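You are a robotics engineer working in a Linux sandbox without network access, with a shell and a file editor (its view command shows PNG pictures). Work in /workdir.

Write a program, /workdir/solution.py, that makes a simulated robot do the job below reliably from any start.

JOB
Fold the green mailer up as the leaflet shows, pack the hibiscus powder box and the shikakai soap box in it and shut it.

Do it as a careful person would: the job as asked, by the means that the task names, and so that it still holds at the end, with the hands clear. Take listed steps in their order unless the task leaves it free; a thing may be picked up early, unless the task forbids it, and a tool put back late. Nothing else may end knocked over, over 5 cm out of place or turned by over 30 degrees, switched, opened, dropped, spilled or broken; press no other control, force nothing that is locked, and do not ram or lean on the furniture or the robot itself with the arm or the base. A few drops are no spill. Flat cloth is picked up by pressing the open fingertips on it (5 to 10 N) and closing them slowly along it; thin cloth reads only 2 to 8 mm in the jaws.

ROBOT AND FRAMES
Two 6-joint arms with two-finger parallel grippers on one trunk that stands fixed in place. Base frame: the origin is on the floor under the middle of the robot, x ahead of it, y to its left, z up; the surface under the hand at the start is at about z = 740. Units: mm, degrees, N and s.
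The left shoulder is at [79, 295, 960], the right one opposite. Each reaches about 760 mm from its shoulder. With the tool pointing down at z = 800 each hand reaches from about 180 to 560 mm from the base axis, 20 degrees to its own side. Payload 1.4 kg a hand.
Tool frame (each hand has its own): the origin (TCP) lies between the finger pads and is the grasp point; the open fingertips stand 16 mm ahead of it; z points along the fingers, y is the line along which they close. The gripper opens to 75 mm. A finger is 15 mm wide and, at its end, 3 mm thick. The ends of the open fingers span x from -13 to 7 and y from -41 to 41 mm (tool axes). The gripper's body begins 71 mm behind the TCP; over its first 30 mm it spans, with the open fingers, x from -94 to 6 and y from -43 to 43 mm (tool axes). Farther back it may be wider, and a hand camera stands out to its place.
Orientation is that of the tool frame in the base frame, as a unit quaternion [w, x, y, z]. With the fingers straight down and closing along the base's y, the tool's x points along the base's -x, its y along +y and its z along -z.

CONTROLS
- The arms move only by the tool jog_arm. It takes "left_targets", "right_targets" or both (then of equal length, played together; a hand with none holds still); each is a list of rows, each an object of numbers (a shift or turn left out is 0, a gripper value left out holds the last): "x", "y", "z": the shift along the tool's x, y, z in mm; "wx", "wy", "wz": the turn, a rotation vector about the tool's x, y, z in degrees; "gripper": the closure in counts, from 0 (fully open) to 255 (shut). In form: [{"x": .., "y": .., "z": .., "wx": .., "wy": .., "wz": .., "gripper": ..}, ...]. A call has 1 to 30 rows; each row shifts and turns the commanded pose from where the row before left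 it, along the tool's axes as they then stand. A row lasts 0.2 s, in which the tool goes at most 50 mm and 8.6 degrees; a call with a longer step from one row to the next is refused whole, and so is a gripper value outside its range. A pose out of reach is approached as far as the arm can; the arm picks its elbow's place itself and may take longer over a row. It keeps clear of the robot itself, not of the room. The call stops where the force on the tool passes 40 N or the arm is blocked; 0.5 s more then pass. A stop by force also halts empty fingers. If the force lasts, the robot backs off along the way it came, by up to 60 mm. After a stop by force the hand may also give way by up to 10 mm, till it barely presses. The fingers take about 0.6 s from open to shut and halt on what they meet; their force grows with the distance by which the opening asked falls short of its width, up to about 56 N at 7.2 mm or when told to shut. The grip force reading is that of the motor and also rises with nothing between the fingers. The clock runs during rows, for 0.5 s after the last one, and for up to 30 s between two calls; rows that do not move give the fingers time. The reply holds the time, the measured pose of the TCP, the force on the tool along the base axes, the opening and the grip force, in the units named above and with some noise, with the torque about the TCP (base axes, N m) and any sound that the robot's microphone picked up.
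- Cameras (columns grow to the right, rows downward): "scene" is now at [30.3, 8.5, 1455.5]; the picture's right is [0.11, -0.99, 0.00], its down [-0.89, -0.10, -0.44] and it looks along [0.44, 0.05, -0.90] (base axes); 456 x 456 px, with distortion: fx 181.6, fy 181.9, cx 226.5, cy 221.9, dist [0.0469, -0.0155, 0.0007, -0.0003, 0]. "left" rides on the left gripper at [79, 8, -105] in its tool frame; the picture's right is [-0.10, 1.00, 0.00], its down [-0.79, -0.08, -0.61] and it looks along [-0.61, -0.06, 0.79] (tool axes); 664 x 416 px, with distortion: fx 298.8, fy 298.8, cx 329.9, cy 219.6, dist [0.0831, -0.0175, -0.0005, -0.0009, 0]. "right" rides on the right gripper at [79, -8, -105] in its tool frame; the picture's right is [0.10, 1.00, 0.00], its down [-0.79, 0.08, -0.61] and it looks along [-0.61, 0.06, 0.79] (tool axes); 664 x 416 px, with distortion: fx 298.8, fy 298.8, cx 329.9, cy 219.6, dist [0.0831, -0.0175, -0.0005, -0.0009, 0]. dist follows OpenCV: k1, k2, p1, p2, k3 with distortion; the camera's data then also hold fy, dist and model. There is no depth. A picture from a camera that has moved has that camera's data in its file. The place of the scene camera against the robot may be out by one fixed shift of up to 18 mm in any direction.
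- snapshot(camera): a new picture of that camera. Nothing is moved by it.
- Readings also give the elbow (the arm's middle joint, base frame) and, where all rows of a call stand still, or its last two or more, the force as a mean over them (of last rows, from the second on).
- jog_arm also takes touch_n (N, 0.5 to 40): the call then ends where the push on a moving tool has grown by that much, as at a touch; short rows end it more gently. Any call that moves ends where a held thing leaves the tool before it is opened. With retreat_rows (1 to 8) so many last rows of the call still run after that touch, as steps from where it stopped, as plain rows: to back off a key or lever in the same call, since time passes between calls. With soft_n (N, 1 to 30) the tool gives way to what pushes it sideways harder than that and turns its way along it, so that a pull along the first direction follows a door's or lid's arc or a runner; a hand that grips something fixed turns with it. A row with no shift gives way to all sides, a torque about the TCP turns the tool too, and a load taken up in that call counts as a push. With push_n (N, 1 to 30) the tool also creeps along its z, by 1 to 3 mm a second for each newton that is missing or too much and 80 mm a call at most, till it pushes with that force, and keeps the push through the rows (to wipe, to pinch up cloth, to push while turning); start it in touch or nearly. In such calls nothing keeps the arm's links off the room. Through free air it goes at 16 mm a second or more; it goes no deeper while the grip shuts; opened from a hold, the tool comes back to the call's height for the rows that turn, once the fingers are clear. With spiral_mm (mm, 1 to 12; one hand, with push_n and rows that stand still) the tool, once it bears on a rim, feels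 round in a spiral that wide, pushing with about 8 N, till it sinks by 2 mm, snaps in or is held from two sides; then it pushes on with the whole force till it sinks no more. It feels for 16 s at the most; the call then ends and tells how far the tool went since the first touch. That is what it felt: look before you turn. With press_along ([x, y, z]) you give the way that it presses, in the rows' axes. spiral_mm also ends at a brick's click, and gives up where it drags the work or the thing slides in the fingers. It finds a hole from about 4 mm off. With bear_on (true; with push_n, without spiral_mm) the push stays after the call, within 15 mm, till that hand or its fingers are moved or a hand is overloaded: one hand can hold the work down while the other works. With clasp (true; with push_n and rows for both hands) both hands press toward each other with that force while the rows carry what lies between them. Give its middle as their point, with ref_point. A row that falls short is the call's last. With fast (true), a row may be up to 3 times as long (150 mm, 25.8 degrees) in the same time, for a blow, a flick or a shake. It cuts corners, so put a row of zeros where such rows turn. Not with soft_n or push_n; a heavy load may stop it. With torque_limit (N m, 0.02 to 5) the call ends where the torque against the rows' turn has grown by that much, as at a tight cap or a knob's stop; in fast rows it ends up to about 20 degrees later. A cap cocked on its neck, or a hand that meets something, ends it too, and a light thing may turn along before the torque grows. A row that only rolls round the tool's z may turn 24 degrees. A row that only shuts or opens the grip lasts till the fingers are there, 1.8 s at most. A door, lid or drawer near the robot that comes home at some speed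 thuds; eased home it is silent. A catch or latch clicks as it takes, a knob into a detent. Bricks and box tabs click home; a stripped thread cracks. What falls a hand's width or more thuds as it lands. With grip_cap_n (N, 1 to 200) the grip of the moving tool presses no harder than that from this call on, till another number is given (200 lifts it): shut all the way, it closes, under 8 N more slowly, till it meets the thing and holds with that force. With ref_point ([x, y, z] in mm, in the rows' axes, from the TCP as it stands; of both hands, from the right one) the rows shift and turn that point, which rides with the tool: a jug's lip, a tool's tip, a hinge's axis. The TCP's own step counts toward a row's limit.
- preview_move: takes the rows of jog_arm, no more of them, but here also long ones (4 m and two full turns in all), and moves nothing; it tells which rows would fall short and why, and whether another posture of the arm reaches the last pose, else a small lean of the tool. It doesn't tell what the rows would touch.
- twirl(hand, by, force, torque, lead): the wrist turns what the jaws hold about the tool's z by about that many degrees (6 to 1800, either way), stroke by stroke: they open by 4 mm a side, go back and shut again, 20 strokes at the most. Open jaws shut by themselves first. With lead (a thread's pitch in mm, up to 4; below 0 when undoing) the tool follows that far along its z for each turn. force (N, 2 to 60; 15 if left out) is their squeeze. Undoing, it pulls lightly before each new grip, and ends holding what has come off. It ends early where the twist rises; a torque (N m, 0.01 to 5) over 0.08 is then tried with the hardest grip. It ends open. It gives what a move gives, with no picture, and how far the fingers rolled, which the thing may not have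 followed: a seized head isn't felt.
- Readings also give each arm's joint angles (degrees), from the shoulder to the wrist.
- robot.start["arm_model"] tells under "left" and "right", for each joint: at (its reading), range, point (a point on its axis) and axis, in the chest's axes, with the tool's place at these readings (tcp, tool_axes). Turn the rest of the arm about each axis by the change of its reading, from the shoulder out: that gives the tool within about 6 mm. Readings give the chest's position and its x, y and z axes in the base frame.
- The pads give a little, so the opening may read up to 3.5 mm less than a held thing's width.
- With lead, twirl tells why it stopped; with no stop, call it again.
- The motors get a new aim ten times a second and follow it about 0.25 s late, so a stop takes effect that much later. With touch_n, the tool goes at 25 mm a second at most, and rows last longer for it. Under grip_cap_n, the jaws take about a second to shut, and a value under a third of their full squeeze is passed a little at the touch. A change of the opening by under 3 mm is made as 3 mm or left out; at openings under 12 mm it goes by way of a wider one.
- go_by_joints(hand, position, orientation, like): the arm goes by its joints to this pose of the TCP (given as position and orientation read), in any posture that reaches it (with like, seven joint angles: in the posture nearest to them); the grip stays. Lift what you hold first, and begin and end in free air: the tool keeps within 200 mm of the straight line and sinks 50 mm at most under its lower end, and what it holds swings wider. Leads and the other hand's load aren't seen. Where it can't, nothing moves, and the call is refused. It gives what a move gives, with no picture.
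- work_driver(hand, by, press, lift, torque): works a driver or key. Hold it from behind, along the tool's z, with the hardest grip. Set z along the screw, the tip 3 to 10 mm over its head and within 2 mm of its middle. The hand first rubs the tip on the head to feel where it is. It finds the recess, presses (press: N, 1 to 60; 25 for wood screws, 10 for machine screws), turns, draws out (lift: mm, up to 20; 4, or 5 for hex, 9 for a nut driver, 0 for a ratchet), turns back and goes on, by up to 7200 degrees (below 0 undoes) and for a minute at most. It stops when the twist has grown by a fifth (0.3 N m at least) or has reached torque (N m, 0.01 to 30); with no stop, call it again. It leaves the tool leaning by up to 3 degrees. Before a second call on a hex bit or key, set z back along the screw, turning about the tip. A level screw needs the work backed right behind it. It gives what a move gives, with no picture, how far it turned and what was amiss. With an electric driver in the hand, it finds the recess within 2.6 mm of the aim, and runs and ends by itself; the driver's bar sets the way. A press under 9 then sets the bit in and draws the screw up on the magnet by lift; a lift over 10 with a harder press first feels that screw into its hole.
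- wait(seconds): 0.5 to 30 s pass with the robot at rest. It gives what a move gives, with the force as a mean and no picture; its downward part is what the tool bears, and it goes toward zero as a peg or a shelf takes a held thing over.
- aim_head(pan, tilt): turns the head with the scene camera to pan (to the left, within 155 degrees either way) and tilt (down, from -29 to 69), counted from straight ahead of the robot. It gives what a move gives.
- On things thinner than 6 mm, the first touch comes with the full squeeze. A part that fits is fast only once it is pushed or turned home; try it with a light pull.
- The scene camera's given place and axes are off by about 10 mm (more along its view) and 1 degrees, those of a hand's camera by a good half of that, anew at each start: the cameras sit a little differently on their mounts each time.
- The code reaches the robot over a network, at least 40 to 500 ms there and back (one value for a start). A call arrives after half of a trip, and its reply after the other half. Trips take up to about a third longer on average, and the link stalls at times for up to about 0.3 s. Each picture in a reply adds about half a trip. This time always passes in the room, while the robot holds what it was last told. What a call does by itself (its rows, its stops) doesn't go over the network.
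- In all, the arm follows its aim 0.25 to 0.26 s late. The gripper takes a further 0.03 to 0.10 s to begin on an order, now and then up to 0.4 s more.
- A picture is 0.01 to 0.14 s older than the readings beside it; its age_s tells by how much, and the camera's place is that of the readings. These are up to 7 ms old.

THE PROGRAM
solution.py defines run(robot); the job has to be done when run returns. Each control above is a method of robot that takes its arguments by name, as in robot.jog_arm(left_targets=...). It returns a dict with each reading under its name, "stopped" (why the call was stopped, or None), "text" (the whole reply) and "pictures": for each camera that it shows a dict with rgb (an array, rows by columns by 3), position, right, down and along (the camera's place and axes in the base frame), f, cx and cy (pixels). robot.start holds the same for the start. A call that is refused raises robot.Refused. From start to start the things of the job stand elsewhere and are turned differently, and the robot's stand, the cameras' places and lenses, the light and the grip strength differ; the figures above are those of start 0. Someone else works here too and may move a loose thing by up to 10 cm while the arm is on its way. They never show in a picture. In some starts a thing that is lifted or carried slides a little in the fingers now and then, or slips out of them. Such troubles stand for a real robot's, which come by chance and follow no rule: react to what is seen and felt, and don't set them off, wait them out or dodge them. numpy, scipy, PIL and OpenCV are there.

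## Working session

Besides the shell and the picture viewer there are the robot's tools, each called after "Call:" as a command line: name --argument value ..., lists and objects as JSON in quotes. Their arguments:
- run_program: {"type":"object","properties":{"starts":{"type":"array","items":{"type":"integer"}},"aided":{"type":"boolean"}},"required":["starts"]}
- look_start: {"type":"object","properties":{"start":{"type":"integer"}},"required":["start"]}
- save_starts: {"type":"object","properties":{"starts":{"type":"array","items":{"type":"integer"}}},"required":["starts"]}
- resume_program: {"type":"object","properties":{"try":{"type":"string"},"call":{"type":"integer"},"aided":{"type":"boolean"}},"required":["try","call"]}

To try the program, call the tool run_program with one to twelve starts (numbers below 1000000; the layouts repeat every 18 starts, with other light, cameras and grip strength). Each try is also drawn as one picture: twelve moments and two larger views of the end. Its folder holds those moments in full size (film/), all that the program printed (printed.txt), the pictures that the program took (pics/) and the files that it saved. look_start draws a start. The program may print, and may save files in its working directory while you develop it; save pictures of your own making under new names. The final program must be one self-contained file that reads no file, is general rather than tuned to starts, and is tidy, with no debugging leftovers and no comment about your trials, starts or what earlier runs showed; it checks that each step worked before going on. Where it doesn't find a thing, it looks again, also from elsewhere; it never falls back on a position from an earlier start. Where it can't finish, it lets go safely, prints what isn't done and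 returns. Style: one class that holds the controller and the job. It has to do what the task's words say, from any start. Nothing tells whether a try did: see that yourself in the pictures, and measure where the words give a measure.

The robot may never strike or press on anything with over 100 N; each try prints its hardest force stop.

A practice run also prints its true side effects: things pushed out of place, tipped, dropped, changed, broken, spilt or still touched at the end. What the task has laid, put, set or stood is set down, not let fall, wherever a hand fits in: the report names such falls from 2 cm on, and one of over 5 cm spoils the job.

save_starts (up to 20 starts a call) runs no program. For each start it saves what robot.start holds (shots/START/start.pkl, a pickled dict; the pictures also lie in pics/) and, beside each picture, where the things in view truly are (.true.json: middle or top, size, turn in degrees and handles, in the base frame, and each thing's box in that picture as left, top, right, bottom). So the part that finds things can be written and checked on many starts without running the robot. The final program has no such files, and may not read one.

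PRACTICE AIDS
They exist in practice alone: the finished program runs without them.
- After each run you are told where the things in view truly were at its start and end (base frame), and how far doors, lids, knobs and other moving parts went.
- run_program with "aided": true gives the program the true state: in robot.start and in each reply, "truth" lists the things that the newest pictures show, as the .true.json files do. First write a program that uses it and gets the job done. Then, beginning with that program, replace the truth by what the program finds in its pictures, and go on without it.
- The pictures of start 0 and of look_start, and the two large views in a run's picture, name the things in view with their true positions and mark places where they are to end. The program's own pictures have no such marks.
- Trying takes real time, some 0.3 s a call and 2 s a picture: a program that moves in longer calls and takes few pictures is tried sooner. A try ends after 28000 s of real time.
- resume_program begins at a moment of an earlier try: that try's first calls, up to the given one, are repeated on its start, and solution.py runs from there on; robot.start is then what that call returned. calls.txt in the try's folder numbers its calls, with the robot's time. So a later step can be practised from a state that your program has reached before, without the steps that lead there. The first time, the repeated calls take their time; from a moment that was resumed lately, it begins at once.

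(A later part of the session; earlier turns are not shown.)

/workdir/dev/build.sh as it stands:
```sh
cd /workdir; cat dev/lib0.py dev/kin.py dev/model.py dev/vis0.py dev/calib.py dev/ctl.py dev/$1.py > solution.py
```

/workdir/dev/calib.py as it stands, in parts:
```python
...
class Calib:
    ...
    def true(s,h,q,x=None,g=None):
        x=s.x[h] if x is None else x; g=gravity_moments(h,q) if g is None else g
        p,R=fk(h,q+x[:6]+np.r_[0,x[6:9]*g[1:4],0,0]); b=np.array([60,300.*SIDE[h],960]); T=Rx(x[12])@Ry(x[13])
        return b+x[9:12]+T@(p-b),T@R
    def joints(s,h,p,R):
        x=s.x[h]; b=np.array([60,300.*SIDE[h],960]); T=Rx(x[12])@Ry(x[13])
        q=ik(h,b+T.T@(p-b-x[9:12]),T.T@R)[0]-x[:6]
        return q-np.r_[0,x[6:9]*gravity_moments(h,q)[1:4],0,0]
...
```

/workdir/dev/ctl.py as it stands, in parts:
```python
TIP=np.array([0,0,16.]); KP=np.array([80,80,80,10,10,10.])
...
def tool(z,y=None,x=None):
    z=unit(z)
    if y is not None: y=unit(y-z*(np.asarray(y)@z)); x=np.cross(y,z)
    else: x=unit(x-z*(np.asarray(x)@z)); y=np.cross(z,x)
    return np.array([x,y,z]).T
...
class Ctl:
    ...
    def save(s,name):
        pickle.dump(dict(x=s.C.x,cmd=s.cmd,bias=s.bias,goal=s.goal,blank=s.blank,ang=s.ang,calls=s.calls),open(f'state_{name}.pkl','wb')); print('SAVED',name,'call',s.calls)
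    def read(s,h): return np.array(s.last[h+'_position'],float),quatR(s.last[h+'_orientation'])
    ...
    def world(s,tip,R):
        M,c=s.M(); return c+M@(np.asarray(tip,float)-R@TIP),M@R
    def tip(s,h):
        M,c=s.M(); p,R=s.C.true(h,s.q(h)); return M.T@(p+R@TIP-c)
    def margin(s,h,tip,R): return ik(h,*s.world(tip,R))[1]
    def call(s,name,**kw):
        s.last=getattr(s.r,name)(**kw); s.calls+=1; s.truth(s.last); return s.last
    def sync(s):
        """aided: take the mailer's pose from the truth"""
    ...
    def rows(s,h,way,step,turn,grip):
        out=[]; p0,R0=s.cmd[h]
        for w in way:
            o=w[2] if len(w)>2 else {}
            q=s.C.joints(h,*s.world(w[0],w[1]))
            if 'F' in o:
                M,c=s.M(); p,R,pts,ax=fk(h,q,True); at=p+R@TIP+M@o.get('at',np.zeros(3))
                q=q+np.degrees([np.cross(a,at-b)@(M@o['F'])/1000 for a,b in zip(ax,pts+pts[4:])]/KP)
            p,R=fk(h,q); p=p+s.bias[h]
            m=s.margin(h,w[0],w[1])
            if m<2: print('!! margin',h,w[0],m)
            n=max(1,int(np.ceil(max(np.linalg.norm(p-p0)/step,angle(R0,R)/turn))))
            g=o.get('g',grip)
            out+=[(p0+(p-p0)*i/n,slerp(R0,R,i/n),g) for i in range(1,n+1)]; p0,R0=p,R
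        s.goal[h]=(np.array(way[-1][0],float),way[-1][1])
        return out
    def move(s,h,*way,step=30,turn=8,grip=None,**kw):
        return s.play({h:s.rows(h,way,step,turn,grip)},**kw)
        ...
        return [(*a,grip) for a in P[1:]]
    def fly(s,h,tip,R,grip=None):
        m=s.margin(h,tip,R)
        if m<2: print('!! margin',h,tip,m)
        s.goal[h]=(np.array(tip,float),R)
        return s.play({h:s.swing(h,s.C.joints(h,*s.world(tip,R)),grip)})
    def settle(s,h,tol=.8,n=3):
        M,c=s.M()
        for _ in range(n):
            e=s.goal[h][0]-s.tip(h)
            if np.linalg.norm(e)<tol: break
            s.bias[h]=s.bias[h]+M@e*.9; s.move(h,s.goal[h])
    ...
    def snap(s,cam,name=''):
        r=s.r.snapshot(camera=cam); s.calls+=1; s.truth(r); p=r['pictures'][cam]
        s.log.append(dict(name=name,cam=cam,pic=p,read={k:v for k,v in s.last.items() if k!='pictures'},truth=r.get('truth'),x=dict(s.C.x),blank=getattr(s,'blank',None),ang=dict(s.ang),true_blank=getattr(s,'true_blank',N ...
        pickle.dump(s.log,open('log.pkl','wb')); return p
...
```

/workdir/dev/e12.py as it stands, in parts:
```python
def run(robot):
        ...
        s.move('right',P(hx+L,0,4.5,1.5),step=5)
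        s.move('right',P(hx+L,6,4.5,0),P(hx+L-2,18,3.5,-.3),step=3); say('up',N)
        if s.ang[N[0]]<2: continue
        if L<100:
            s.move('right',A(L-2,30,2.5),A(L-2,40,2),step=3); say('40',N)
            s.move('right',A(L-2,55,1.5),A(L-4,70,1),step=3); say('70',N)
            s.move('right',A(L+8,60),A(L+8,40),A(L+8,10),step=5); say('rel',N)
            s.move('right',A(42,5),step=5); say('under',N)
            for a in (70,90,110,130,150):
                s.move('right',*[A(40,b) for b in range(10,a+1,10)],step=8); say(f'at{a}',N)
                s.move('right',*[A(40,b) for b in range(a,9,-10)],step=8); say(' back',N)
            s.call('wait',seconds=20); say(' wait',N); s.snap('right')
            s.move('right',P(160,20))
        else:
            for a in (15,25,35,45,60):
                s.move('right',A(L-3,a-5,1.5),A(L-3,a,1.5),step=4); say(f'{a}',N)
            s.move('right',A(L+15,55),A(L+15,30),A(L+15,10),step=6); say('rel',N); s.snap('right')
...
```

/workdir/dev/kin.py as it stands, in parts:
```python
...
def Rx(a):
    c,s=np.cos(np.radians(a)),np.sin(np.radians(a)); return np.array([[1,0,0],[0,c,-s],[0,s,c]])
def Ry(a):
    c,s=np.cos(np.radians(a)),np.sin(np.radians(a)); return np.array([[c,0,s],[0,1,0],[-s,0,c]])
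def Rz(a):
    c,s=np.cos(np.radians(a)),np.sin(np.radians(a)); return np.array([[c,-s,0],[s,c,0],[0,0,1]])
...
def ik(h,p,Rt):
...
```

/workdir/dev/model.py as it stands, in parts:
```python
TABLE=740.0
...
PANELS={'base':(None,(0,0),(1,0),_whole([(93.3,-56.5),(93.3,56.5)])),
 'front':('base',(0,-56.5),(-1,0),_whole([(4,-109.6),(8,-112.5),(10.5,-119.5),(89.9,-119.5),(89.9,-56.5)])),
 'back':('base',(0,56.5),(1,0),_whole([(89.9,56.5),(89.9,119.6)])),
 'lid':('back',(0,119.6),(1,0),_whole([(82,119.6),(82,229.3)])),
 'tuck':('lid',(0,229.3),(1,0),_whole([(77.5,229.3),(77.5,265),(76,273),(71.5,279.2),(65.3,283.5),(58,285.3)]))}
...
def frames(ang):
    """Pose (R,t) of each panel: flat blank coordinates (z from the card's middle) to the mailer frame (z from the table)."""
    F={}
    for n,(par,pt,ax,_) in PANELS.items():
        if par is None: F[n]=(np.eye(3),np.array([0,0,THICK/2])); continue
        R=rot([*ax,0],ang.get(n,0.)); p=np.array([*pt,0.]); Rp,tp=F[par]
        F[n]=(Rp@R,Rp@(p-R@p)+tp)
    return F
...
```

Call:
resume_program --try "006_start13" --call 57 --aided true

```text
start 13: the program ran to its end; ended at 248 s after 54 calls; force stops 0; side effects: hair mailer is still touched; picture: runs/016_start13/film.png
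truly, at the start (base frame, mm): green mailer middle [409.0, -35.0, 741.0], turned -80.0 degrees; hibiscus powder box middle [502.0, 205.0, 749.0], turned 17.0 degrees; green mailer inside top [413.0, -35.0, 743.0], turned -80.0 degrees; shikakai soap box middle [372.0, 252.0, 749.0], turned -177.0 degrees; green mailer left inner wall middle [376.0, 156.0, 741.0], turned to 0.0 degrees (shut 90.0, open 0.0); green mailer left wall top middle [382.0, 122.0, 741.0], turned to 0.0 degrees (shut 90.0, open 0.0); green mailer left outer wall middle [388.0, 88.0, 741.0], turned to -0.0 degrees (shut 90.0, open 0.0); green mailer left front ear middle [304.0, 63.0, 741.0], turned to -0.0 degrees (shut 90.0, open 0.0); folded uniform shorts middle [378.0, -617.0, 763.0], turned -90.0 degrees; green mailer left back ear middle [475.0, 93.0, 741.0], turned to 0.0 degrees (shut 90.0, open 0.0); folded uniform shorts middle [366.0, -627.0, 747.0], turned -91.0 degrees; green mailer right inner wall middle [442.0, -227.0, 741.0], turned to 0.0 degrees (shut 90.0, open 0.0); green mailer left lid wing middle [563.0, 98.0, 741.0], turned to 0.0 degrees (shut 90.0, open 0.0); green mailer front wall middle [323.0, -50.0, 741.0], turned to 0.0 degrees (shut 90.0, open 0.0); green mailer right front ear middle [343.0, -163.0, 741.0], turned to -0.0 degrees (shut 90.0, open 0.0); green mailer right wall top middle [436.0, -193.0, 741.0], turned to 0.0 degrees (shut 90.0, open 0.0)
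truly, at the end (base frame, mm): green mailer middle [410.0, -36.0, 742.0], turned -80.0 degrees; hibiscus powder box middle [502.0, 205.0, 749.0], turned 17.0 degrees; green mailer inside top [414.0, -36.0, 743.0], turned -80.0 degrees; shikakai soap box middle [372.0, 252.0, 749.0], turned -177.0 degrees; green mailer right outer wall middle [432.0, -160.0, 742.0], turned to 0.1 degrees (shut 90.0, open 0.0); green mailer left outer wall middle [389.0, 87.0, 742.0], turned to 0.8 degrees (shut 90.0, open 0.0); green mailer right wall top middle [438.0, -194.0, 742.0], turned to -0.3 degrees (shut 90.0, open 0.0); green mailer left wall top middle [383.0, 121.0, 742.0], turned to -0.0 degrees (shut 90.0, open 0.0); green mailer left back ear middle [476.0, 92.0, 742.0], turned to 1.2 degrees (shut 90.0, open 0.0); green mailer right front ear middle [344.0, -164.0, 744.0], turned to 5.4 degrees (shut 90.0, open 0.0); green mailer right back ear middle [515.0, -135.0, 742.0], turned to -0.0 degrees (shut 90.0, open 0.0); green mailer left front ear middle [305.0, 62.0, 742.0], turned to 1.2 degrees (shut 90.0, open 0.0); green mailer right inner wall middle [443.0, -228.0, 742.0], turned to -0.2 degrees (shut 90.0, open 0.0); green mailer left inner wall middle [377.0, 155.0, 743.0], turned to -0.0 degrees (shut 90.0, open 0.0); green mailer back wall middle [497.0, -21.0, 742.0], turned to 0.0 degrees (shut 90.0, open 0.0); green mailer front wall middle [324.0, -51.0, 742.0], turned to 0.0 degrees (shut 90.0, open 0.0)
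truly, parts that move: green mailer left inner wall turns from 90 (shut) to 0 (open) degrees: 0 at the start, 0 to 0 on the way, -0 at the end; green mailer left wall top turns from 90 (shut) to 0 (open) degrees: 0 at the start, 0 to 0 on the way, -0 at the end; green mailer left outer wall turns from 90 (shut) to 0 (open) degrees: -0 at the start, -0 to 2 on the way, 0.8 at the end; green mailer left front ear turns from 90 (shut) to 0 (open) degrees: -0 at the start, -0 to 1.9 on the way, 1.2 at the end; green mailer left back ear turns from 90 (shut) to 0 (open) degrees: 0 at the start, 0 to 1.9 on the way, 1.2 at the end; green mailer right inner wall turns from 90 (shut) to 0 (open) degrees: 0 at the start, -0.3 to 4.6 on the way, -0.2 at the end; green mailer left lid wing turns from 90 (shut) to 0 (open) degrees: 0 at the start, 0 to 1.6 on the way, 1.3 at the end; green mailer front wall turns from 90 (shut) to 0 (open) degrees: 0 at the start, 0 to 0 on the way, 0 at the end
up       [140.2 -84.8  12.8] 10.1 0.0
40       [136.8 -85.4  25.2] 19.8 0.0
70       [109.2 -84.9  39.9] 6.0 0.0
rel      [151.2 -82.6  11.4] 6.1 0.0
under    [140.9 -82.8   3.4] 4.1 0.0
at70     [110.6 -84.9  31.6] 7.9 0.0
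 back    [130.6 -82.2   7. ] 6.5 0.0
at90     [ 93.8 -84.9  36.8] 6.5 0.0
 back    [131.6 -83.3   7.7] 6.5 0.0
at110    [ 78.8 -83.7  36.5] 6.5 0.0
 back    [130.6 -82.6   7.3] 6.5 0.0
at130    [ 65.7 -86.4  30.6] 6.5 0.0
 back    [131.  -83.    7.1] 6.5 0.0
at150    [ 63.6 -85.6  26.6] 6.5 0.0
 back    [130.9 -83.    7.2] 6.1 0.0
 wait    [131.1 -83.4   6.9] 5.7 0.0
up       [222.1  -1.9  14.7] 3.5 1.9 1.6
15       [219.8  -1.3  29.2] 6.7 5.1 4.6
25       [205.5  -1.3  51.7] 0.0 -0.4 -0.3
35       [193.2  -1.5  70. ] 0.0 -0.4 -0.3
45       [180.9  -1.6  84.8] 0.0 -0.4 -0.3
60       [153.8  -1.1 105.5] 0.0 -0.3 -0.3
rel      [233.4   1.4  31. ] 0.0 -0.3 -0.3
under    [140.3  -0.5  11.7] 0.0 -0.3 -0.3
at60     [115.8  -1.1  40.2] 0.0 -0.3 -0.3
 back    [137.2   2.6  14.3] 0.0 -0.3 -0.3
at90     [90.1 -1.1 50.6] 0.0 -0.3 -0.3
 back    [137.4   1.9  14.6] 0.0 -0.3 -0.3
at110    [71.8  0.9 52.1] 0.1 -0.3 -0.3
 back    [138.3   1.3  15.5] 0.1 -0.3 -0.3
   >> right hand out of reach, approached as far as the arm can: row 25 (row 25: the arm would meet the other arm; short by 4.0 mm and 0.0 degrees)
at130    [61.9  0.1 46.7] 0.1 -0.3 -0.3
 back    [141.    2.6  10.2] 0.1 -0.3 -0.3
 wait    [141.4   2.    9.7] 0.1 -0.3 -0.2
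```

```bash
cd /workdir; cat > dev/geom.py <<'E'
"""offline helper: hand shapes, clearances, drawings (mailer frame)"""
for _f in ('lib0','kin','model','vis0','calib','ctl'): exec(open(f'/workdir/dev/{_f}.py').read())
from scipy.spatial import ConvexHull
def box(x,y,z): return np.array([[a,b,c] for a in x for b in y for c in z],float)
def hand_parts(op):
    P={}
    sec=[(16,-6,3),(-13,-29,7),(-42,-56,18),(-59,-82,26),(-65,-88,26)]
    for sg in (1,-1):
        for i,(a,b) in enumerate(zip(sec,sec[1:])):
            P[f'f{sg:+d}_{i}']=np.array([[x,sg*(op/2+y),z] for z,x0,t in (a,b) for x in (x0,6) for y in (0,t)],float)
    P['body']=box((-94,6),(-43,43),(-101,-65))
    P['motor']=np.array([[-44+32*np.cos(a),32*np.sin(a),z] for a in np.arange(8)*np.pi/4 for z in (-101,-200)])
    P['cam']=box((60,105),(-30,30),(-135,-90)); P['strut']=box((-12,70),(-15,15),(-135,-115))
    return P
def sample(V,step=6):
    H=ConvexHull(V); E={tuple(sorted((t[i],t[(i+1)%3]))) for t in H.simplices for i in range(3)}
    return np.concatenate([np.linspace(V[a],V[b],int(np.linalg.norm(V[a]-V[b])/step)+2) for a,b in E]),H.equations
_C={}
def placed(tip,R,op):
    if op not in _C: _C[op]={n:(V,*sample(V)) for n,V in hand_parts(op).items()}
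    p=np.asarray(tip,float)-R@TIP; out={}
    for n,(V,S,E) in _C[op].items():
        N=E[:,:3]@R.T; out[n]=(V@R.T+p,S@R.T+p,np.c_[N,E[:,3]-N@p])
    return out
def dist(S,E): return (S@E[:,:3].T+E[:,3]).max(1).min()
def clear_hands(A,B):
    return min((min(dist(a[1],b[2]),dist(b[1],a[2])),n,m) for n,a in A.items() for m,b in B.items())
_G={}
for _n,_v in PANELS.items():
    _p=np.array(_v[3],'f4'); _g=[(x,y,0) for x in np.arange(_p[:,0].min(),_p[:,0].max(),5) for y in np.arange(_p[:,1].min(),_p[:,1].max(),5) if cv2.pointPolygonTest(_p,(float(x),float(y)),False)>0]
    _e=np.concatenate([np.linspace([*a,0],[*b,0],int(np.linalg.norm(a-b)/2)+2) for a,b in zip(_p,np.roll(_p,-1,0))]); _G[_n]=np.r_[_g,_e]
def clear_mailer(A,ang,lim=12):
    F=frames(ang); out={}
    for n,G in _G.items():
        S=G@F[n][0].T+F[n][1]; d,k=min((dist(S,a[2]),k) for k,a in A.items())
        if d-1.35<lim: out[n]=(round(d-1.35),k)
    z,k=min((a[0][:,2].min(),k) for k,a in A.items())
    if z<lim: out['table']=(round(z),k)
    return out
def draw(scenes,file='/workdir/pics/a.png',sc=.8):
    rows=[]
    for ang,hands in scenes:
        F=frames(ang); ims=[]
        for V,o in ((np.array([X,-Y]),(250,260)),(np.array([X,-Z]),(250,330)),(np.array([Y,-Z]),(230,330))):
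            im=np.full((int(430*sc),int(500*sc),3),255,'u1'); f=lambda P:np.round((P@V.T+o)*sc*4).astype('i4')
            for n,v in PANELS.items(): cv2.polylines(im,[f(np.array([[*p,0] for p in v[3]])@F[n][0].T+F[n][1])],True,(0,130,0),1,cv2.LINE_AA,2)
            for A,c in zip(hands,((200,0,0),(0,0,200))):
                for a in A.values(): cv2.polylines(im,[cv2.convexHull(f(a[0]))],True,c,1,cv2.LINE_AA,2)
            ims.append(im)
        rows.append(np.hstack(ims))
    Image.fromarray(np.vstack(rows)).save(file)
def marg(h,tip,R,blank):
    M=Rz(blank[2]); return ik(h,np.array([*blank[:2],TABLE])+M@(np.asarray(tip,float)-R@TIP),M@R)
def padpose(pad,R,op,side):
    """fingertip centre when the finger on the given side (a direction) has its pad tip at pad"""
    return np.asarray(pad,float)-R[:,1]*np.sign(R[:,1]@side)*op/2
E
cat > /tmp/t.py <<'E'
exec(open('/workdir/dev/geom.py').read())
b=(409,-35,-80)
RL=tool([.3,0,-1],y=[0,1,0]); R=tool([-np.sin(np.radians(28)),0,-np.cos(np.radians(28))],x=[0,-1,0])
print(clear_hands(placed([-20,0,2.7],RL,75),placed(padpose([119.5,0,40],R,75,X),R,75)))
R=tool([-np.sin(np.radians(12)),0,-np.cos(np.radians(12))],x=[0,-1,0])
print(clear_hands(placed([-85,0,12],RL,75),placed(padpose([62,0,46.7],R,75,X),R,75)))
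sc=[]
RL=Ry(-40)@tool(-Z,x=-X); 
R=Ry(25)@Rx(10)@tool(-Z,x=X); print(R[:,2],RL[:,2])
for a in (0,45,80):
    pad=[25,-56.5-63*np.cos(np.radians(a)),63*np.sin(np.radians(a))]
    A=placed([-35,5,5],RL,50); B=placed(padpose(pad,R,30,-Y),R,30)
    print(a,clear_hands(A,B),clear_mailer(B,dict(front=a)),marg('right',padpose(pad,R,30,-Y),R,b),marg('left',[-35,5,5],RL,b)); sc.append((dict(front=a),(A,B)))
draw(sc[::2])
E
python3 /tmp/t.py
```

```text
(np.float64(9.458775063505751), 'f+1_2', 'f+1_1')
(np.float64(2.1489513641671465), 'body', 'f+1_1')
[-0.4  0.2 -0.9] [ 0.6  0.  -0.8]
0 (np.float64(24.371001812617248), 'f-1_2', 'body') {'front': (-1, 'f+1_0'), 'table': (-3, 'f+1_0')} (array([ 38.6,  22.9, 137.5,  -1.9,  73.6, -56. ]), np.float64(37.508797575025)) (array([ 33.1,  40. , 110.9,  -0.8,  62. , -39.3]), np.float64(60.01749351583132))
45 (np.float64(10.756565485515878), 'f-1_2', 'f-1_2') {'front': (-1, 'f+1_0')} (array([ 37. ,  16.9, 130.8,  11.2,  73. , -57.6]), np.float64(44.17286293304048)) (array([ 33.1,  40. , 110.9,  -0.8,  62. , -39.3]), np.float64(60.01749351583132))
80 (np.float64(12.259467642699569), 'f-1_2', 'f-1_1') {'front': (-1, 'f+1_0')} (array([ 34.4,  19.8, 121.4,  18.5,  72.1, -60.2]), np.float64(53.57427309464586)) (array([ 33.1,  40. , 110.9,  -0.8,  62. , -39.3]), np.float64(60.01749351583132))
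```

View /workdir/pics/a.png

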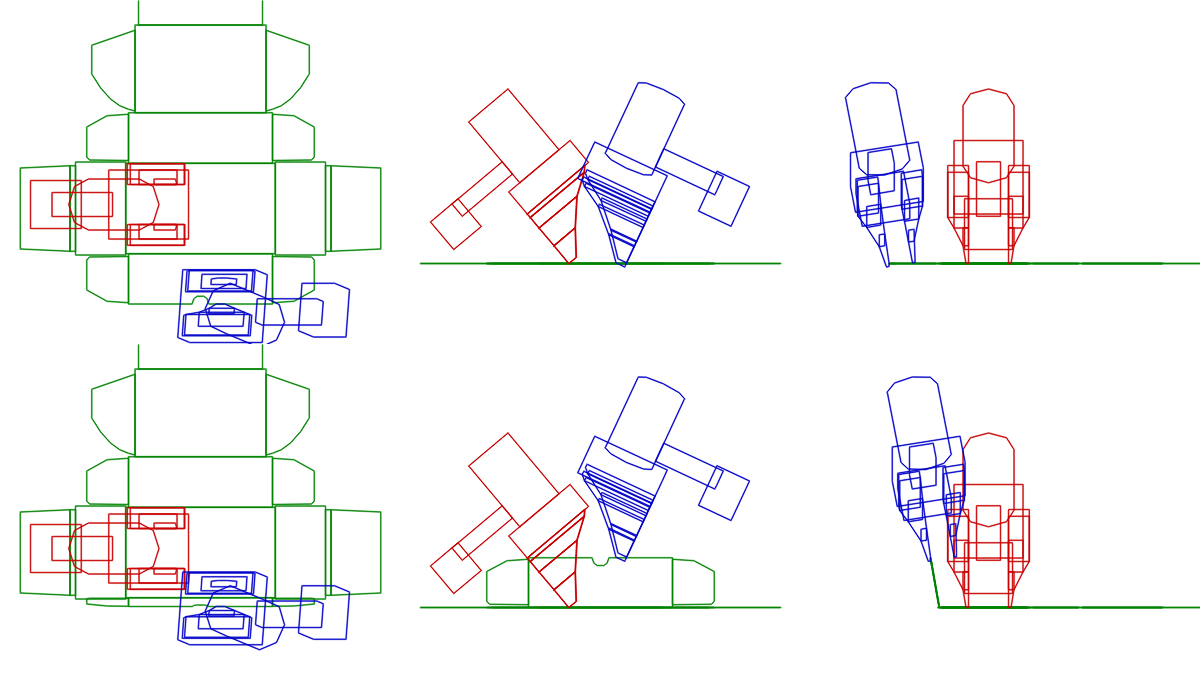

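```bash
cd /workdir; python3 - <<'E'
s=open('dev/ctl.py').read()
s=s.replace('''            o=w[2] if len(w)>2 else {}
            q=s.C.joints(h,*s.world(w[0],w[1]))
''','''            o=w[2] if len(w)>2 else {}; pt=o.get('pt',TIP); w=(w[0]+w[1]@(TIP-pt),w[1])
            q=s.C.joints(h,*s.world(w[0],w[1]))
''').replace("at=p+R@TIP+M@o.get('at',np.zeros(3))","at=p+R@pt")
s=s.replace("s.goal[h]=(np.array(way[-1][0],float),way[-1][1])","s.goal[h]=(np.array(way[-1][0],float),*way[-1][1:])")
s=s.replace('''    def tip(s,h):
        M,c=s.M(); p,R=s.C.true(h,s.q(h)); return M.T@(p+R@TIP-c)''','''    def tip(s,h):
        g=s.goal[h]; pt=g[2].get('pt',TIP) if len(g)>2 else TIP
        M,c=s.M(); p,R=s.C.true(h,s.q(h)); return M.T@(p+R@pt-c)''')
s=s.replace('''    def fly(s,h,tip,R,grip=None):
        m=''','''    def fly(s,h,tip,R,o={},grip=None):
        goal=(np.array(tip,float),R,o); tip=tip+R@(TIP-o.get('pt',TIP)); grip=o.get('g',grip)
        m=''').replace("s.goal[h]=(np.array(tip,float),R)\n","s.goal[h]=goal\n")
s+='''
def G(op): return int(round(255*(1-op/75)))
def cs(a): return np.cos(np.radians(a)),np.sin(np.radians(a))
def W(p,R,F=(0,0,0),pt=TIP,op=None):
    o=dict(F=np.array(F,float),pt=np.array(pt,float))
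    if op is not None: o['g']=G(op)
    return (np.array(p,float),R,o)
def pad(R,op,side,x=0): return np.array([x,np.sign(R[:,1]@side)*op/2,16])
'''
open('dev/ctl.py','w').write(s)
E
cat > dev/e13.py <<'E'
def run(robot):
    s=Ctl(robot,('006_start13','ready'))
    def say(tag,h,*N): print(f'{tag:8s}',s.tip(h),' '.join(f'{s.ang[n]:.1f}' for n in N),'tilt',s.true_blank[3:])
    s.move('right',([240,0,120],s.goal['right'][1])); s.move('left',([-20,0,45],s.goal['left'][1]))
    RL=Ry(-42)@tool(-Z,x=-X); s.fly('left',*W([-40,8,15],RL,pt=[6,0,16],op=55)); s.settle('left'); s.move('left',W([-40,8,2.7],RL,pt=[6,0,16]),W([-40,8,2.7],RL,[0,0,-14],pt=[6,0,16]),step=8)
    s.sync(); say('hold','left')
    R=Ry(25)@Rx(12)@tool(-Z,x=X); pt=pad(R,30,-Y,6); x=32; h='right'
    P=lambda y,z,fy=0,fz=0:W([x,y,z],R,[0,fy,fz],pt,30)
    def A(r,a,f=0): c,n=cs(a); return P(-56.5-r*c,1.35+r*n,f*c,-f*n)
    s.fly(h,*P(-124,80)); s.move(h,P(-124,10)); s.settle(h)
    s.move(h,P(-124,0,0,-3.5),step=5); say('down',h,'front')
    s.move(h,P(-119.5,0,5,-1.5),step=5); say('in',h,'front')
    for a in range(10,111,10):
        s.move(h,A(62.5,a-5,5),A(62.5,a,5),step=3); say(f'{a}',h,'front')
        if s.ang['front']<a-30: break
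    s.move(h,A(80,a)); say('rel',h,'front'); s.call('wait',seconds=10); say('wait',h,'front'); s.snap(h)
E
sh dev/build.sh e13
```

```text
(no output)
```

Call:
resume_program --try "006_start13" --call 57 --aided true

```text
start 13: the program ran to its end; ended at 123 s after 21 calls; force stops 0; side effects: hair mailer is still touched; picture: runs/017_start13/film.png
truly, at the start (base frame, mm): green mailer middle [409.0, -35.0, 741.0], turned -80.0 degrees; hibiscus powder box middle [502.0, 205.0, 749.0], turned 17.0 degrees; green mailer inside top [413.0, -35.0, 743.0], turned -80.0 degrees; shikakai soap box middle [372.0, 252.0, 749.0], turned -177.0 degrees; green mailer left inner wall middle [376.0, 156.0, 741.0], turned to 0.0 degrees (shut 90.0, open 0.0); green mailer left wall top middle [382.0, 122.0, 741.0], turned to 0.0 degrees (shut 90.0, open 0.0); green mailer left outer wall middle [388.0, 88.0, 741.0], turned to -0.0 degrees (shut 90.0, open 0.0); green mailer left front ear middle [304.0, 63.0, 741.0], turned to -0.0 degrees (shut 90.0, open 0.0); folded uniform shorts middle [378.0, -617.0, 763.0], turned -90.0 degrees; green mailer left back ear middle [475.0, 93.0, 741.0], turned to 0.0 degrees (shut 90.0, open 0.0); folded uniform shorts middle [366.0, -627.0, 747.0], turned -91.0 degrees; green mailer right inner wall middle [442.0, -227.0, 741.0], turned to 0.0 degrees (shut 90.0, open 0.0); green mailer left lid wing middle [563.0, 98.0, 741.0], turned to 0.0 degrees (shut 90.0, open 0.0); green mailer front wall middle [323.0, -50.0, 741.0], turned to 0.0 degrees (shut 90.0, open 0.0); green mailer right front ear middle [343.0, -163.0, 741.0], turned to -0.0 degrees (shut 90.0, open 0.0); green mailer right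 wall top middle [436.0, -193.0, 741.0], turned to 0.0 degrees (shut 90.0, open 0.0)
truly, at the end (base frame, mm): green mailer middle [411.0, -37.0, 741.0], turned -80.0 degrees; hibiscus powder box middle [502.0, 205.0, 749.0], turned 17.0 degrees; green mailer inside top [415.0, -36.0, 743.0], turned -80.0 degrees; shikakai soap box middle [372.0, 252.0, 749.0], turned -177.0 degrees; green mailer left outer wall middle [389.0, 86.0, 741.0], turned to 0.0 degrees (shut 90.0, open 0.0); green mailer front wall middle [324.0, -52.0, 742.0], turned to 0.3 degrees (shut 90.0, open 0.0); green mailer back wall middle [497.0, -21.0, 741.0], turned to 0.0 degrees (shut 90.0, open 0.0); green mailer left back ear middle [476.0, 92.0, 742.0], turned to 0.0 degrees (shut 90.0, open 0.0); green mailer right front ear middle [346.0, -165.0, 742.0], turned to -0.0 degrees (shut 90.0, open 0.0); green mailer left wall top middle [383.0, 121.0, 742.0], turned to -0.0 degrees (shut 90.0, open 0.0); green mailer left front ear middle [305.0, 61.0, 742.0], turned to 0.0 degrees (shut 90.0, open 0.0); green mailer left inner wall middle [377.0, 154.0, 742.0], turned to -0.0 degrees (shut 90.0, open 0.0); green mailer right outer wall middle [433.0, -160.0, 742.0], turned to 0.0 degrees (shut 90.0, open 0.0); green mailer lid middle [582.0, -6.0, 742.0], turned to -0.0 degrees (shut 90.0, open 0.0); green mailer right wall top middle [439.0, -194.0, 742.0], turned to -0.0 degrees (shut 90.0, open 0.0); green mailer left lid wing middle [564.0, 98.0, 741.0], turned to 0.0 degrees (shut 90.0, open 0.0)
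truly, parts that move: green mailer left inner wall turns from 90 (shut) to 0 (open) degrees: 0 at the start, 0 to 0 on the way, -0 at the end; green mailer left wall top turns from 90 (shut) to 0 (open) degrees: 0 at the start, 0 to 0 on the way, -0 at the end; green mailer left outer wall turns from 90 (shut) to 0 (open) degrees: -0 at the start, -0 to -0 on the way, 0 at the end; green mailer left front ear turns from 90 (shut) to 0 (open) degrees: -0 at the start, -0 to -0 on the way, 0 at the end; green mailer left back ear turns from 90 (shut) to 0 (open) degrees: 0 at the start, 0 to 0 on the way, 0 at the end; green mailer right inner wall turns from 90 (shut) to 0 (open) degrees: 0 at the start, 0 to 0 on the way, 0 at the end; green mailer left lid wing turns from 90 (shut) to 0 (open) degrees: 0 at the start, 0 to 0 on the way, 0 at the end; green mailer front wall turns from 90 (shut) to 0 (open) degrees: 0 at the start, 0 to 4.9 on the way, 0.3 at the end
hold     [-50.5   6.4   0.4]  tilt (-80.0, 0)
down     [  36.9 -130.3   -0. ] 0.0 tilt (-80.0, 0)
in       [  35.4 -116.4    1.1] -0.0 tilt (-80.0, 0)
10       [  35.6 -115.9    7. ] 4.9 tilt (-80.0, 0)
20       [ 28.  -84.1  31.3] 0.3 tilt (-80.0, 0)
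30       [ 30.7 -82.4  38.3] 0.3 tilt (-80.0, 0)
40       [ 35.6 -82.6  42.6] 0.3 tilt (-80.0, 0)
rel      [  33.9 -115.1   52.3] 0.3 tilt (-80.0, 0)
wait     [  34.  -115.5   52.1] 0.3 tilt (-80.0, 0)
```

```bash
cd /workdir; cat > dev/e14.py <<'E'
def run(robot):
    s=Ctl(robot,('006_start13','ready'))
    def say(tag,h,*N): print(f'{tag:8s}',s.tip(h),' '.join(f'{s.ang[n]:.1f}' for n in N),s.true_blank[3:])
    s.move('right',([240,0,60],s.goal['right'][1])); s.move('left',([-20,0,45],s.goal['left'][1]))
    RL=Ry(-25)@tool(-Z,y=X*0+Y); RL=tool([.25,0,-1],x=[0,-1,0]); ph=pad(RL,0,X)
    s.fly('left',*W([-40,-25,15],RL,op=0)); s.settle('left'); s.move('left',W([-40,-25,2.7],RL),W([-40,-25,2.7],RL,[0,0,-14]),step=8)
    s.sync(); say('hold','left'); h='right'
    N,hx,L,y=('fearR','front'),89.9,52.4,-83
    def P(x,z,fx=0,fz=0,t=12,op=75): R=Ry(t)@tool(-Z,x=-Y); return W([x,y,z],R,[-fx,0,-fz],pad(R,op,X),op)
    def A(r,a,f=0,t=12): c,n=cs(a); return P(hx+r*c,1.35+r*n,f*c,f*n,t)
    s.move(h,P(hx+L+10,60),P(hx+L+4,10)); s.settle(h)
    s.move(h,P(hx+L+4,0,0,3.5),step=5); say('down',h,*N)
    s.move(h,P(hx+L,0,4,1.5),step=5); say('in',h,*N)
    for a in range(10,61,10):
        s.move(h,A(L,a-5,3.5),A(L,a,3.5),step=3); say(f'{a}',h,*N)
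        if s.ang[N[0]]<a-15: break
    s.move(h,A(L+20,a)); say('rel',h,*N)
    s.move(h,P(hx+L+12,14,t=55)); s.settle(h); s.move(h,P(hx+L+8,2.5,0,1,t=55),step=5); say('down',h,*N)
    s.move(h,P(hx+L-14,3,1,0,t=55),step=4); say('under',h,*N)
    for a in (30,50,70,90,110,130,150):
        T=lambda b:np.clip(65-b,0,55)
        s.move(h,*[A(38,b,t=T(b)) for b in range(10,a+1,10)],step=8); say(f'at{a}',h,*N)
        s.move(h,*[A(38,b,t=T(b)) for b in range(a,9,-10)][:6],step=8); say(' back',h,*N)
    s.call('wait',seconds=20); say(' wait',h,*N); s.snap(h)
E
sh dev/build.sh e14
```

```text
(no output)
```

Call:
resume_program --try "006_start13" --call 57 --aided true

```text
start 13: the program ran to its end; ended at 174 s after 37 calls; force stops 0; side effects: hair mailer is still touched; picture: runs/018_start13/film.png
truly, at the start (base frame, mm): green mailer middle [409.0, -35.0, 741.0], turned -80.0 degrees; hibiscus powder box middle [502.0, 205.0, 749.0], turned 17.0 degrees; green mailer inside top [413.0, -35.0, 743.0], turned -80.0 degrees; shikakai soap box middle [372.0, 252.0, 749.0], turned -177.0 degrees; green mailer left inner wall middle [376.0, 156.0, 741.0], turned to 0.0 degrees (shut 90.0, open 0.0); green mailer left wall top middle [382.0, 122.0, 741.0], turned to 0.0 degrees (shut 90.0, open 0.0); green mailer left outer wall middle [388.0, 88.0, 741.0], turned to -0.0 degrees (shut 90.0, open 0.0); green mailer left front ear middle [304.0, 63.0, 741.0], turned to -0.0 degrees (shut 90.0, open 0.0); folded uniform shorts middle [378.0, -617.0, 763.0], turned -90.0 degrees; green mailer left back ear middle [475.0, 93.0, 741.0], turned to 0.0 degrees (shut 90.0, open 0.0); folded uniform shorts middle [366.0, -627.0, 747.0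], turned -91.0 degrees; green mailer right inner wall middle [442.0, -227.0, 741.0], turned to 0.0 degrees (shut 90.0, open 0.0); green mailer left lid wing middle [563.0, 98.0, 741.0], turned to 0.0 degrees (shut 90.0, open 0.0); green mailer front wall middle [323.0, -50.0, 741.0], turned to 0.0 degrees (shut 90.0, open 0.0); green mailer right front ear middle [343.0, -163.0, 741.0], turned to -0.0 degrees (shut 90.0, open 0.0); green mailer right wall top middle [436.0, -193.0, 741.0], turned to 0.0 degrees (shut 90.0, open 0.0)
truly, at the end (base frame, mm): green mailer middle [410.0, -37.0, 741.0], turned -80.0 degrees; hibiscus powder box middle [502.0, 205.0, 749.0], turned 17.0 degrees; green mailer inside top [414.0, -36.0, 743.0], turned -80.0 degrees; shikakai soap box middle [372.0, 252.0, 749.0], turned -177.0 degrees; green mailer front wall middle [323.0, -51.0, 742.0], turned to 0.1 degrees (shut 90.0, open 0.0); green mailer left outer wall middle [389.0, 87.0, 742.0], turned to 0.0 degrees (shut 90.0, open 0.0); green mailer right front ear middle [344.0, -164.0, 742.0], turned to 2.0 degrees (shut 90.0, open 0.0); green mailer left front ear middle [305.0, 62.0, 742.0], turned to 0.0 degrees (shut 90.0, open 0.0); green mailer left wall top middle [383.0, 121.0, 742.0], turned to -0.0 degrees (shut 90.0, open 0.0); green mailer back wall middle [497.0, -22.0, 741.0], turned to 0.0 degrees (shut 90.0, open 0.0); green mailer right outer wall middle [431.0, -160.0, 742.0], turned to 0.0 degrees (shut 90.0, open 0.0); green mailer left back ear middle [476.0, 91.0, 742.0], turned to 0.0 degrees (shut 90.0, open 0.0); green mailer left inner wall middle [377.0, 155.0, 742.0], turned to -0.0 degrees (shut 90.0, open 0.0); green mailer right wall top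 middle [437.0, -194.0, 742.0], turned to -0.0 degrees (shut 90.0, open 0.0); green mailer right inner wall middle [443.0, -228.0, 742.0], turned to 0.0 degrees (shut 90.0, open 0.0); green mailer right back ear middle [515.0, -135.0, 742.0], turned to -0.0 degrees (shut 90.0, open 0.0)
truly, parts that move: green mailer left inner wall turns from 90 (shut) to 0 (open) degrees: 0 at the start, 0 to 0 on the way, -0 at the end; green mailer left wall top turns from 90 (shut) to 0 (open) degrees: 0 at the start, 0 to 0 on the way, -0 at the end; green mailer left outer wall turns from 90 (shut) to 0 (open) degrees: -0 at the start, -0 to -0 on the way, 0 at the end; green mailer left front ear turns from 90 (shut) to 0 (open) degrees: -0 at the start, -0 to -0 on the way, 0 at the end; green mailer left back ear turns from 90 (shut) to 0 (open) degrees: 0 at the start, 0 to 0 on the way, 0 at the end; green mailer right inner wall turns from 90 (shut) to 0 (open) degrees: 0 at the start, 0 to 0 on the way, 0 at the end; green mailer left lid wing turns from 90 (shut) to 0 (open) degrees: 0 at the start, 0 to 0 on the way, 0 at the end; green mailer front wall turns from 90 (shut) to 0 (open) degrees: 0 at the start, 0 to 0.1 on the way, 0.1 at the end
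hold     [-47.9 -23.1   0.6]  (-80.0, 0)
down     [146.5 -82.2  -0.5] 0.0 0.0 (-80.0, 0)
in       [140.6 -82.6   0.1] 0.0 0.0 (-80.0, 0)
10       [140.4 -82.7   7.6] 7.7 0.0 (-80.0, 0)
20       [138.7 -82.9  15.8] 16.3 0.0 (-80.0, 0)
30       [125.3 -80.9  24.3] 0.7 0.0 (-80.0, 0)
rel      [151.4 -81.5  37.2] 0.7 0.0 (-80.0, 0)
down     [152.4 -81.3   2.5] 0.7 0.0 (-80.0, 0)
under    [140.4 -81.9   2.3] 0.9 0.1 (-80.0, 0)
at30     [131.1 -82.2  14.1] 2.0 0.1 (-80.0, 0)
 back    [127.6 -82.7   8.9] 2.0 0.1 (-80.0, 0)
at50     [113.8 -84.   28.9] 2.0 0.1 (-80.0, 0)
 back    [126.6 -82.9   8.6] 2.0 0.1 (-80.0, 0)
at70     [102.  -82.8  37.7] 2.0 0.1 (-80.0, 0)
 back    [125.6 -83.9  13.9] 2.0 0.1 (-80.0, 0)
at90     [ 88.3 -82.7  39.7] 2.0 0.1 (-80.0, 0)
 back    [118.4 -83.3  26.1] 2.0 0.1 (-80.0, 0)
at110    [ 76.5 -82.5  37.9] 2.0 0.1 (-80.0, 0)
 back    [107.9 -85.5  33.4] 2.0 0.1 (-80.0, 0)
at130    [ 69.7 -84.7  35.4] 2.0 0.1 (-80.0, 0)
 back    [ 94.5 -85.1  37.9] 2.0 0.1 (-80.0, 0)
at150    [ 68.5 -83.1  33.7] 2.0 0.1 (-80.0, 0)
 back    [ 82.5 -82.7  39.1] 2.0 0.1 (-80.0, 0)
 wait    [ 82.6 -82.9  39.2] 2.0 0.1 (-80.0, 0)
```

```bash
cd /workdir; python3 - <<'E'
s=open('dev/e14.py').read()
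a=s.index("    for a in range(10,61,10):"); b=s.index("    s.move(h,P(hx+L+12,14,t=55))")
s=s[:a]+'''    s.move(h,*[A(L,a,f) for a,f in ((10,3.5),(25,3.5),(42,3),(60,2.5),(72,2))],step=40); say('70',h,*N)
    s.move(h,A(L+20,65)); say('rel',h,*N)
'''+s[b:]
s=s.replace("for a in (30,50,70,90,110,130,150):","for a in (70,90,110,130,150):")
open('dev/e14.py','w').write(s)
E
sh dev/build.sh e14
```

```text
(no output)
```

Call:
resume_program --try "006_start13" --call 57 --aided true

```text
start 13: the program ran to its end; ended at 164 s after 33 calls; force stops 0; side effects: hair mailer is still touched; hair mailer right front ear is still touched; picture: runs/019_start13/film.png
truly, at the start (base frame, mm): green mailer middle [409.0, -35.0, 741.0], turned -80.0 degrees; hibiscus powder box middle [502.0, 205.0, 749.0], turned 17.0 degrees; green mailer inside top [413.0, -35.0, 743.0], turned -80.0 degrees; shikakai soap box middle [372.0, 252.0, 749.0], turned -177.0 degrees; green mailer left inner wall middle [376.0, 156.0, 741.0], turned to 0.0 degrees (shut 90.0, open 0.0); green mailer left wall top middle [382.0, 122.0, 741.0], turned to 0.0 degrees (shut 90.0, open 0.0); green mailer left outer wall middle [388.0, 88.0, 741.0], turned to -0.0 degrees (shut 90.0, open 0.0); green mailer left front ear middle [304.0, 63.0, 741.0], turned to -0.0 degrees (shut 90.0, open 0.0); folded uniform shorts middle [378.0, -617.0, 763.0], turned -90.0 degrees; green mailer left back ear middle [475.0, 93.0, 741.0], turned to 0.0 degrees (shut 90.0, open 0.0); folded uniform shorts middle [366.0, -627.0, 747.0], turned -91.0 degrees; green mailer right inner wall middle [442.0, -227.0, 741.0], turned to 0.0 degrees (shut 90.0, open 0.0); green mailer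 left lid wing middle [563.0, 98.0, 741.0], turned to 0.0 degrees (shut 90.0, open 0.0); green mailer front wall middle [323.0, -50.0, 741.0], turned to 0.0 degrees (shut 90.0, open 0.0); green mailer right front ear middle [343.0, -163.0, 741.0], turned to -0.0 degrees (shut 90.0, open 0.0); green mailer right wall top middle [436.0, -193.0, 741.0], turned to 0.0 degrees (shut 90.0, open 0.0)
truly, at the end (base frame, mm): green mailer middle [410.0, -37.0, 741.0], turned -80.0 degrees; hibiscus powder box middle [502.0, 205.0, 749.0], turned 17.0 degrees; green mailer inside top [414.0, -36.0, 743.0], turned -80.0 degrees; shikakai soap box middle [372.0, 252.0, 749.0], turned -177.0 degrees; green mailer right front ear middle [339.0, -135.0, 766.0], turned to 100.6 degrees (shut 90.0, open 0.0); green mailer front wall middle [324.0, -52.0, 741.0], turned to 0.0 degrees (shut 90.0, open 0.0); green mailer left outer wall middle [389.0, 87.0, 741.0], turned to 0.0 degrees (shut 90.0, open 0.0); green mailer left front ear middle [305.0, 62.0, 742.0], turned to 0.0 degrees (shut 90.0, open 0.0); green mailer left wall top middle [383.0, 121.0, 742.0], turned to -0.0 degrees (shut 90.0, open 0.0); green mailer back wall middle [497.0, -22.0, 742.0], turned to 0.0 degrees (shut 90.0, open 0.0); green mailer right outer wall middle [431.0, -160.0, 742.0], turned to 0.0 degrees (shut 90.0, open 0.0); green mailer left back ear middle [476.0, 91.0, 741.0], turned to 0.0 degrees (shut 90.0, open 0.0); green mailer left inner wall middle [377.0, 155.0, 742.0], turned to -0.0 degrees (shut 90.0, open 0.0); green mailer right wall top middle [437.0, -194.0, 742.0], turned to -0.0 degrees (shut 90.0, open 0.0); green mailer right inner wall middle [443.0, -228.0, 742.0], turned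 to 0.0 degrees (shut 90.0, open 0.0); green mailer right back ear middle [515.0, -135.0, 742.0], turned to -0.0 degrees (shut 90.0, open 0.0)
truly, parts that move: green mailer left inner wall turns from 90 (shut) to 0 (open) degrees: 0 at the start, 0 to 0 on the way, -0 at the end; green mailer left wall top turns from 90 (shut) to 0 (open) degrees: 0 at the start, 0 to 0 on the way, -0 at the end; green mailer left outer wall turns from 90 (shut) to 0 (open) degrees: -0 at the start, -0 to -0 on the way, 0 at the end; green mailer left front ear turns from 90 (shut) to 0 (open) degrees: -0 at the start, -0 to -0 on the way, 0 at the end; green mailer left back ear turns from 90 (shut) to 0 (open) degrees: 0 at the start, 0 to 0 on the way, 0 at the end; green mailer right inner wall turns from 90 (shut) to 0 (open) degrees: 0 at the start, 0 to 0 on the way, 0 at the end; green mailer left lid wing turns from 90 (shut) to 0 (open) degrees: 0 at the start, 0 to 0 on the way, 0 at the end; green mailer front wall turns from 90 (shut) to 0 (open) degrees: 0 at the start, 0 to 0.1 on the way, 0 at the end
hold     [-47.9 -23.1   0.6]  (-80.0, 0)
down     [146.5 -82.2  -0.5] 0.0 0.0 (-80.0, 0)
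in       [140.6 -82.6   0.1] 0.0 0.0 (-80.0, 0)
70       [106.9 -82.6  46.3] 6.0 0.0 (-80.0, 0)
rel      [119.4 -82.6  65.4] 6.0 0.0 (-80.0, 0)
down     [153.1 -81.3   2.3] 6.0 0.0 (-80.0, 0)
under    [128.7 -82.7   3.4] 12.9 0.0 (-80.0, 0)
at70     [105.9 -82.2  37.2] 74.3 0.0 (-80.0, 0)
 back    [124.7 -83.2  15.4] 35.9 0.0 (-80.0, 0)
at90     [ 92.2 -84.2  39.1] 88.7 0.1 (-80.0, 0)
 back    [117.9 -83.1  26.3] 51.2 0.0 (-80.0, 0)
at110    [ 80.  -83.9  38. ] 106.0 0.1 (-80.0, 0)
 back    [109.5 -84.7  32.7] 69.7 0.0 (-80.0, 0)
at130    [ 70.6 -82.8  34.3] 120.5 0.0 (-80.0, 0)
 back    [ 95.6 -84.1  37.8] 86.9 0.0 (-80.0, 0)
at150    [ 69.4 -82.2  33.5] 121.7 0.0 (-80.0, 0)
 back    [ 84.4 -85.   38.6] 101.5 0.0 (-80.0, 0)
 wait    [ 84.6 -85.1  38.6] 100.7 0.0 (-80.0, 0)
```

```bash
cd /workdir; python3 - <<'E'
s=open('dev/e14.py').read()
a=s.index("    for a in (70,90,110,130,150):")
s=s[:a]+'''    T=lambda b:np.clip(65-b,0,55)
    for a,w in ((25,0),(40,0),(55,0),(80,0),(80,10),(100,0),(135,0),(135,0),(135,10),(150,30)):
        s.move(h,*[A(38,b,t=T(b)) for b in list(range(5,a,15))+[a]],step=12); a0=s.ang[N[0]]
        if w: s.call('wait',seconds=w)
        a1=s.ang[N[0]]; s.move(h,*[A(38,b,t=T(b)) for b in list(range(a,5,-15))+[5]],step=12); print(a,w,a0,a1,'rest',s.ang[N[0]])
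    for k in range(3): s.call('wait',seconds=20); print(s.ang[N[0]])
    s.snap(h)
'''
open('dev/e14.py','w').write(s)
E
sh dev/build.sh e14
```

```text
(no output)
```

Call:
resume_program --try "006_start13" --call 57 --aided true

```text
start 13: the program ran to its end; ended at 280 s after 48 calls; force stops 0; side effects: hair mailer is still touched; picture: runs/020_start13/film.png
truly, at the start (base frame, mm): green mailer middle [409.0, -35.0, 741.0], turned -80.0 degrees; hibiscus powder box middle [502.0, 205.0, 749.0], turned 17.0 degrees; green mailer inside top [413.0, -35.0, 743.0], turned -80.0 degrees; shikakai soap box middle [372.0, 252.0, 749.0], turned -177.0 degrees; green mailer left inner wall middle [376.0, 156.0, 741.0], turned to 0.0 degrees (shut 90.0, open 0.0); green mailer left wall top middle [382.0, 122.0, 741.0], turned to 0.0 degrees (shut 90.0, open 0.0); green mailer left outer wall middle [388.0, 88.0, 741.0], turned to -0.0 degrees (shut 90.0, open 0.0); green mailer left front ear middle [304.0, 63.0, 741.0], turned to -0.0 degrees (shut 90.0, open 0.0); folded uniform shorts middle [378.0, -617.0, 763.0], turned -90.0 degrees; green mailer left back ear middle [475.0, 93.0, 741.0], turned to 0.0 degrees (shut 90.0, open 0.0); folded uniform shorts middle [366.0, -627.0, 747.0], turned -91.0 degrees; green mailer right inner wall middle [442.0, -227.0, 741.0], turned to 0.0 degrees (shut 90.0, open 0.0); green mailer left lid wing middle [563.0, 98.0, 741.0], turned to 0.0 degrees (shut 90.0, open 0.0); green mailer front wall middle [323.0, -50.0, 741.0], turned to 0.0 degrees (shut 90.0, open 0.0); green mailer right front ear middle [343.0, -163.0, 741.0], turned to -0.0 degrees (shut 90.0, open 0.0); green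 mailer right wall top middle [436.0, -193.0, 741.0], turned to 0.0 degrees (shut 90.0, open 0.0)
truly, at the end (base frame, mm): green mailer middle [410.0, -36.0, 741.0], turned -80.0 degrees; hibiscus powder box middle [502.0, 205.0, 749.0], turned 17.0 degrees; green mailer inside top [414.0, -35.0, 743.0], turned -80.0 degrees; shikakai soap box middle [372.0, 252.0, 749.0], turned -177.0 degrees; green mailer right front ear middle [341.0, -147.0, 765.0], turned to 71.5 degrees (shut 90.0, open 0.0); green mailer left outer wall middle [389.0, 87.0, 742.0], turned to 0.0 degrees (shut 90.0, open 0.0); green mailer front wall middle [324.0, -51.0, 741.0], turned to 0.0 degrees (shut 90.0, open 0.0); green mailer right outer wall middle [431.0, -159.0, 742.0], turned to 0.0 degrees (shut 90.0, open 0.0); green mailer left front ear middle [305.0, 62.0, 742.0], turned to 0.0 degrees (shut 90.0, open 0.0); green mailer right wall top middle [437.0, -194.0, 742.0], turned to -0.0 degrees (shut 90.0, open 0.0); green mailer left wall top middle [383.0, 122.0, 742.0], turned to -0.0 degrees (shut 90.0, open 0.0); green mailer right inner wall middle [443.0, -227.0, 742.0], turned to 0.0 degrees (shut 90.0, open 0.0); green mailer back wall middle [497.0, -21.0, 741.0], turned to 0.0 degrees (shut 90.0, open 0.0); green mailer left back ear middle [476.0, 92.0, 742.0], turned to 0.0 degrees (shut 90.0, open 0.0); green mailer left inner wall middle [377.0, 155.0, 742.0], turned to -0.0 degrees (shut 90.0, open 0.0); green mailer right back ear middle [515.0, -135.0, 742.0], turned to -0.0 degrees (shut 90.0, open 0.0)
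truly, parts that move: green mailer left inner wall turns from 90 (shut) to 0 (open) degrees: 0 at the start, 0 to 0 on the way, -0 at the end; green mailer left wall top turns from 90 (shut) to 0 (open) degrees: 0 at the start, 0 to 0 on the way, -0 at the end; green mailer left outer wall turns from 90 (shut) to 0 (open) degrees: -0 at the start, -0 to -0 on the way, 0 at the end; green mailer left front ear turns from 90 (shut) to 0 (open) degrees: -0 at the start, -0 to -0 on the way, 0 at the end; green mailer left back ear turns from 90 (shut) to 0 (open) degrees: 0 at the start, 0 to 0 on the way, 0 at the end; green mailer right inner wall turns from 90 (shut) to 0 (open) degrees: 0 at the start, 0 to 0 on the way, 0 at the end; green mailer left lid wing turns from 90 (shut) to 0 (open) degrees: 0 at the start, 0 to 0 on the way, 0 at the end; green mailer front wall turns from 90 (shut) to 0 (open) degrees: 0 at the start, 0 to 0.2 on the way, 0 at the end
hold     [-47.9 -23.1   0.6]  (-80.0, 0)
down     [146.5 -82.2  -0.5] 0.0 0.0 (-80.0, 0)
in       [140.6 -82.6   0.1] 0.0 0.0 (-80.0, 0)
70       [106.6 -83.1  46.1] 5.2 0.0 (-80.0, 0)
rel      [119.7 -81.6  65.2] 5.2 0.0 (-80.0, 0)
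down     [153.7 -80.7   2.2] 5.2 0.0 (-80.0, 0)
under    [129.  -81.4   2.7] 12.2 0.0 (-80.0, 0)
25 0 27.6 27.6 rest 14.7
40 0 43.1 43.1 rest 18.7
55 0 61.7 61.7 rest 29.0
80 0 80.4 80.4 rest 39.0
80 10 82.2 82.6 rest 47.4
100 0 96.6 96.6 rest 51.0
135 0 120.9 120.9 rest 62.2
135 0 120.6 120.6 rest 65.6
135 10 121.3 121.2 rest 71.5
150 30 121.3 121.0 rest 71.5
71.5
71.5
71.5
```

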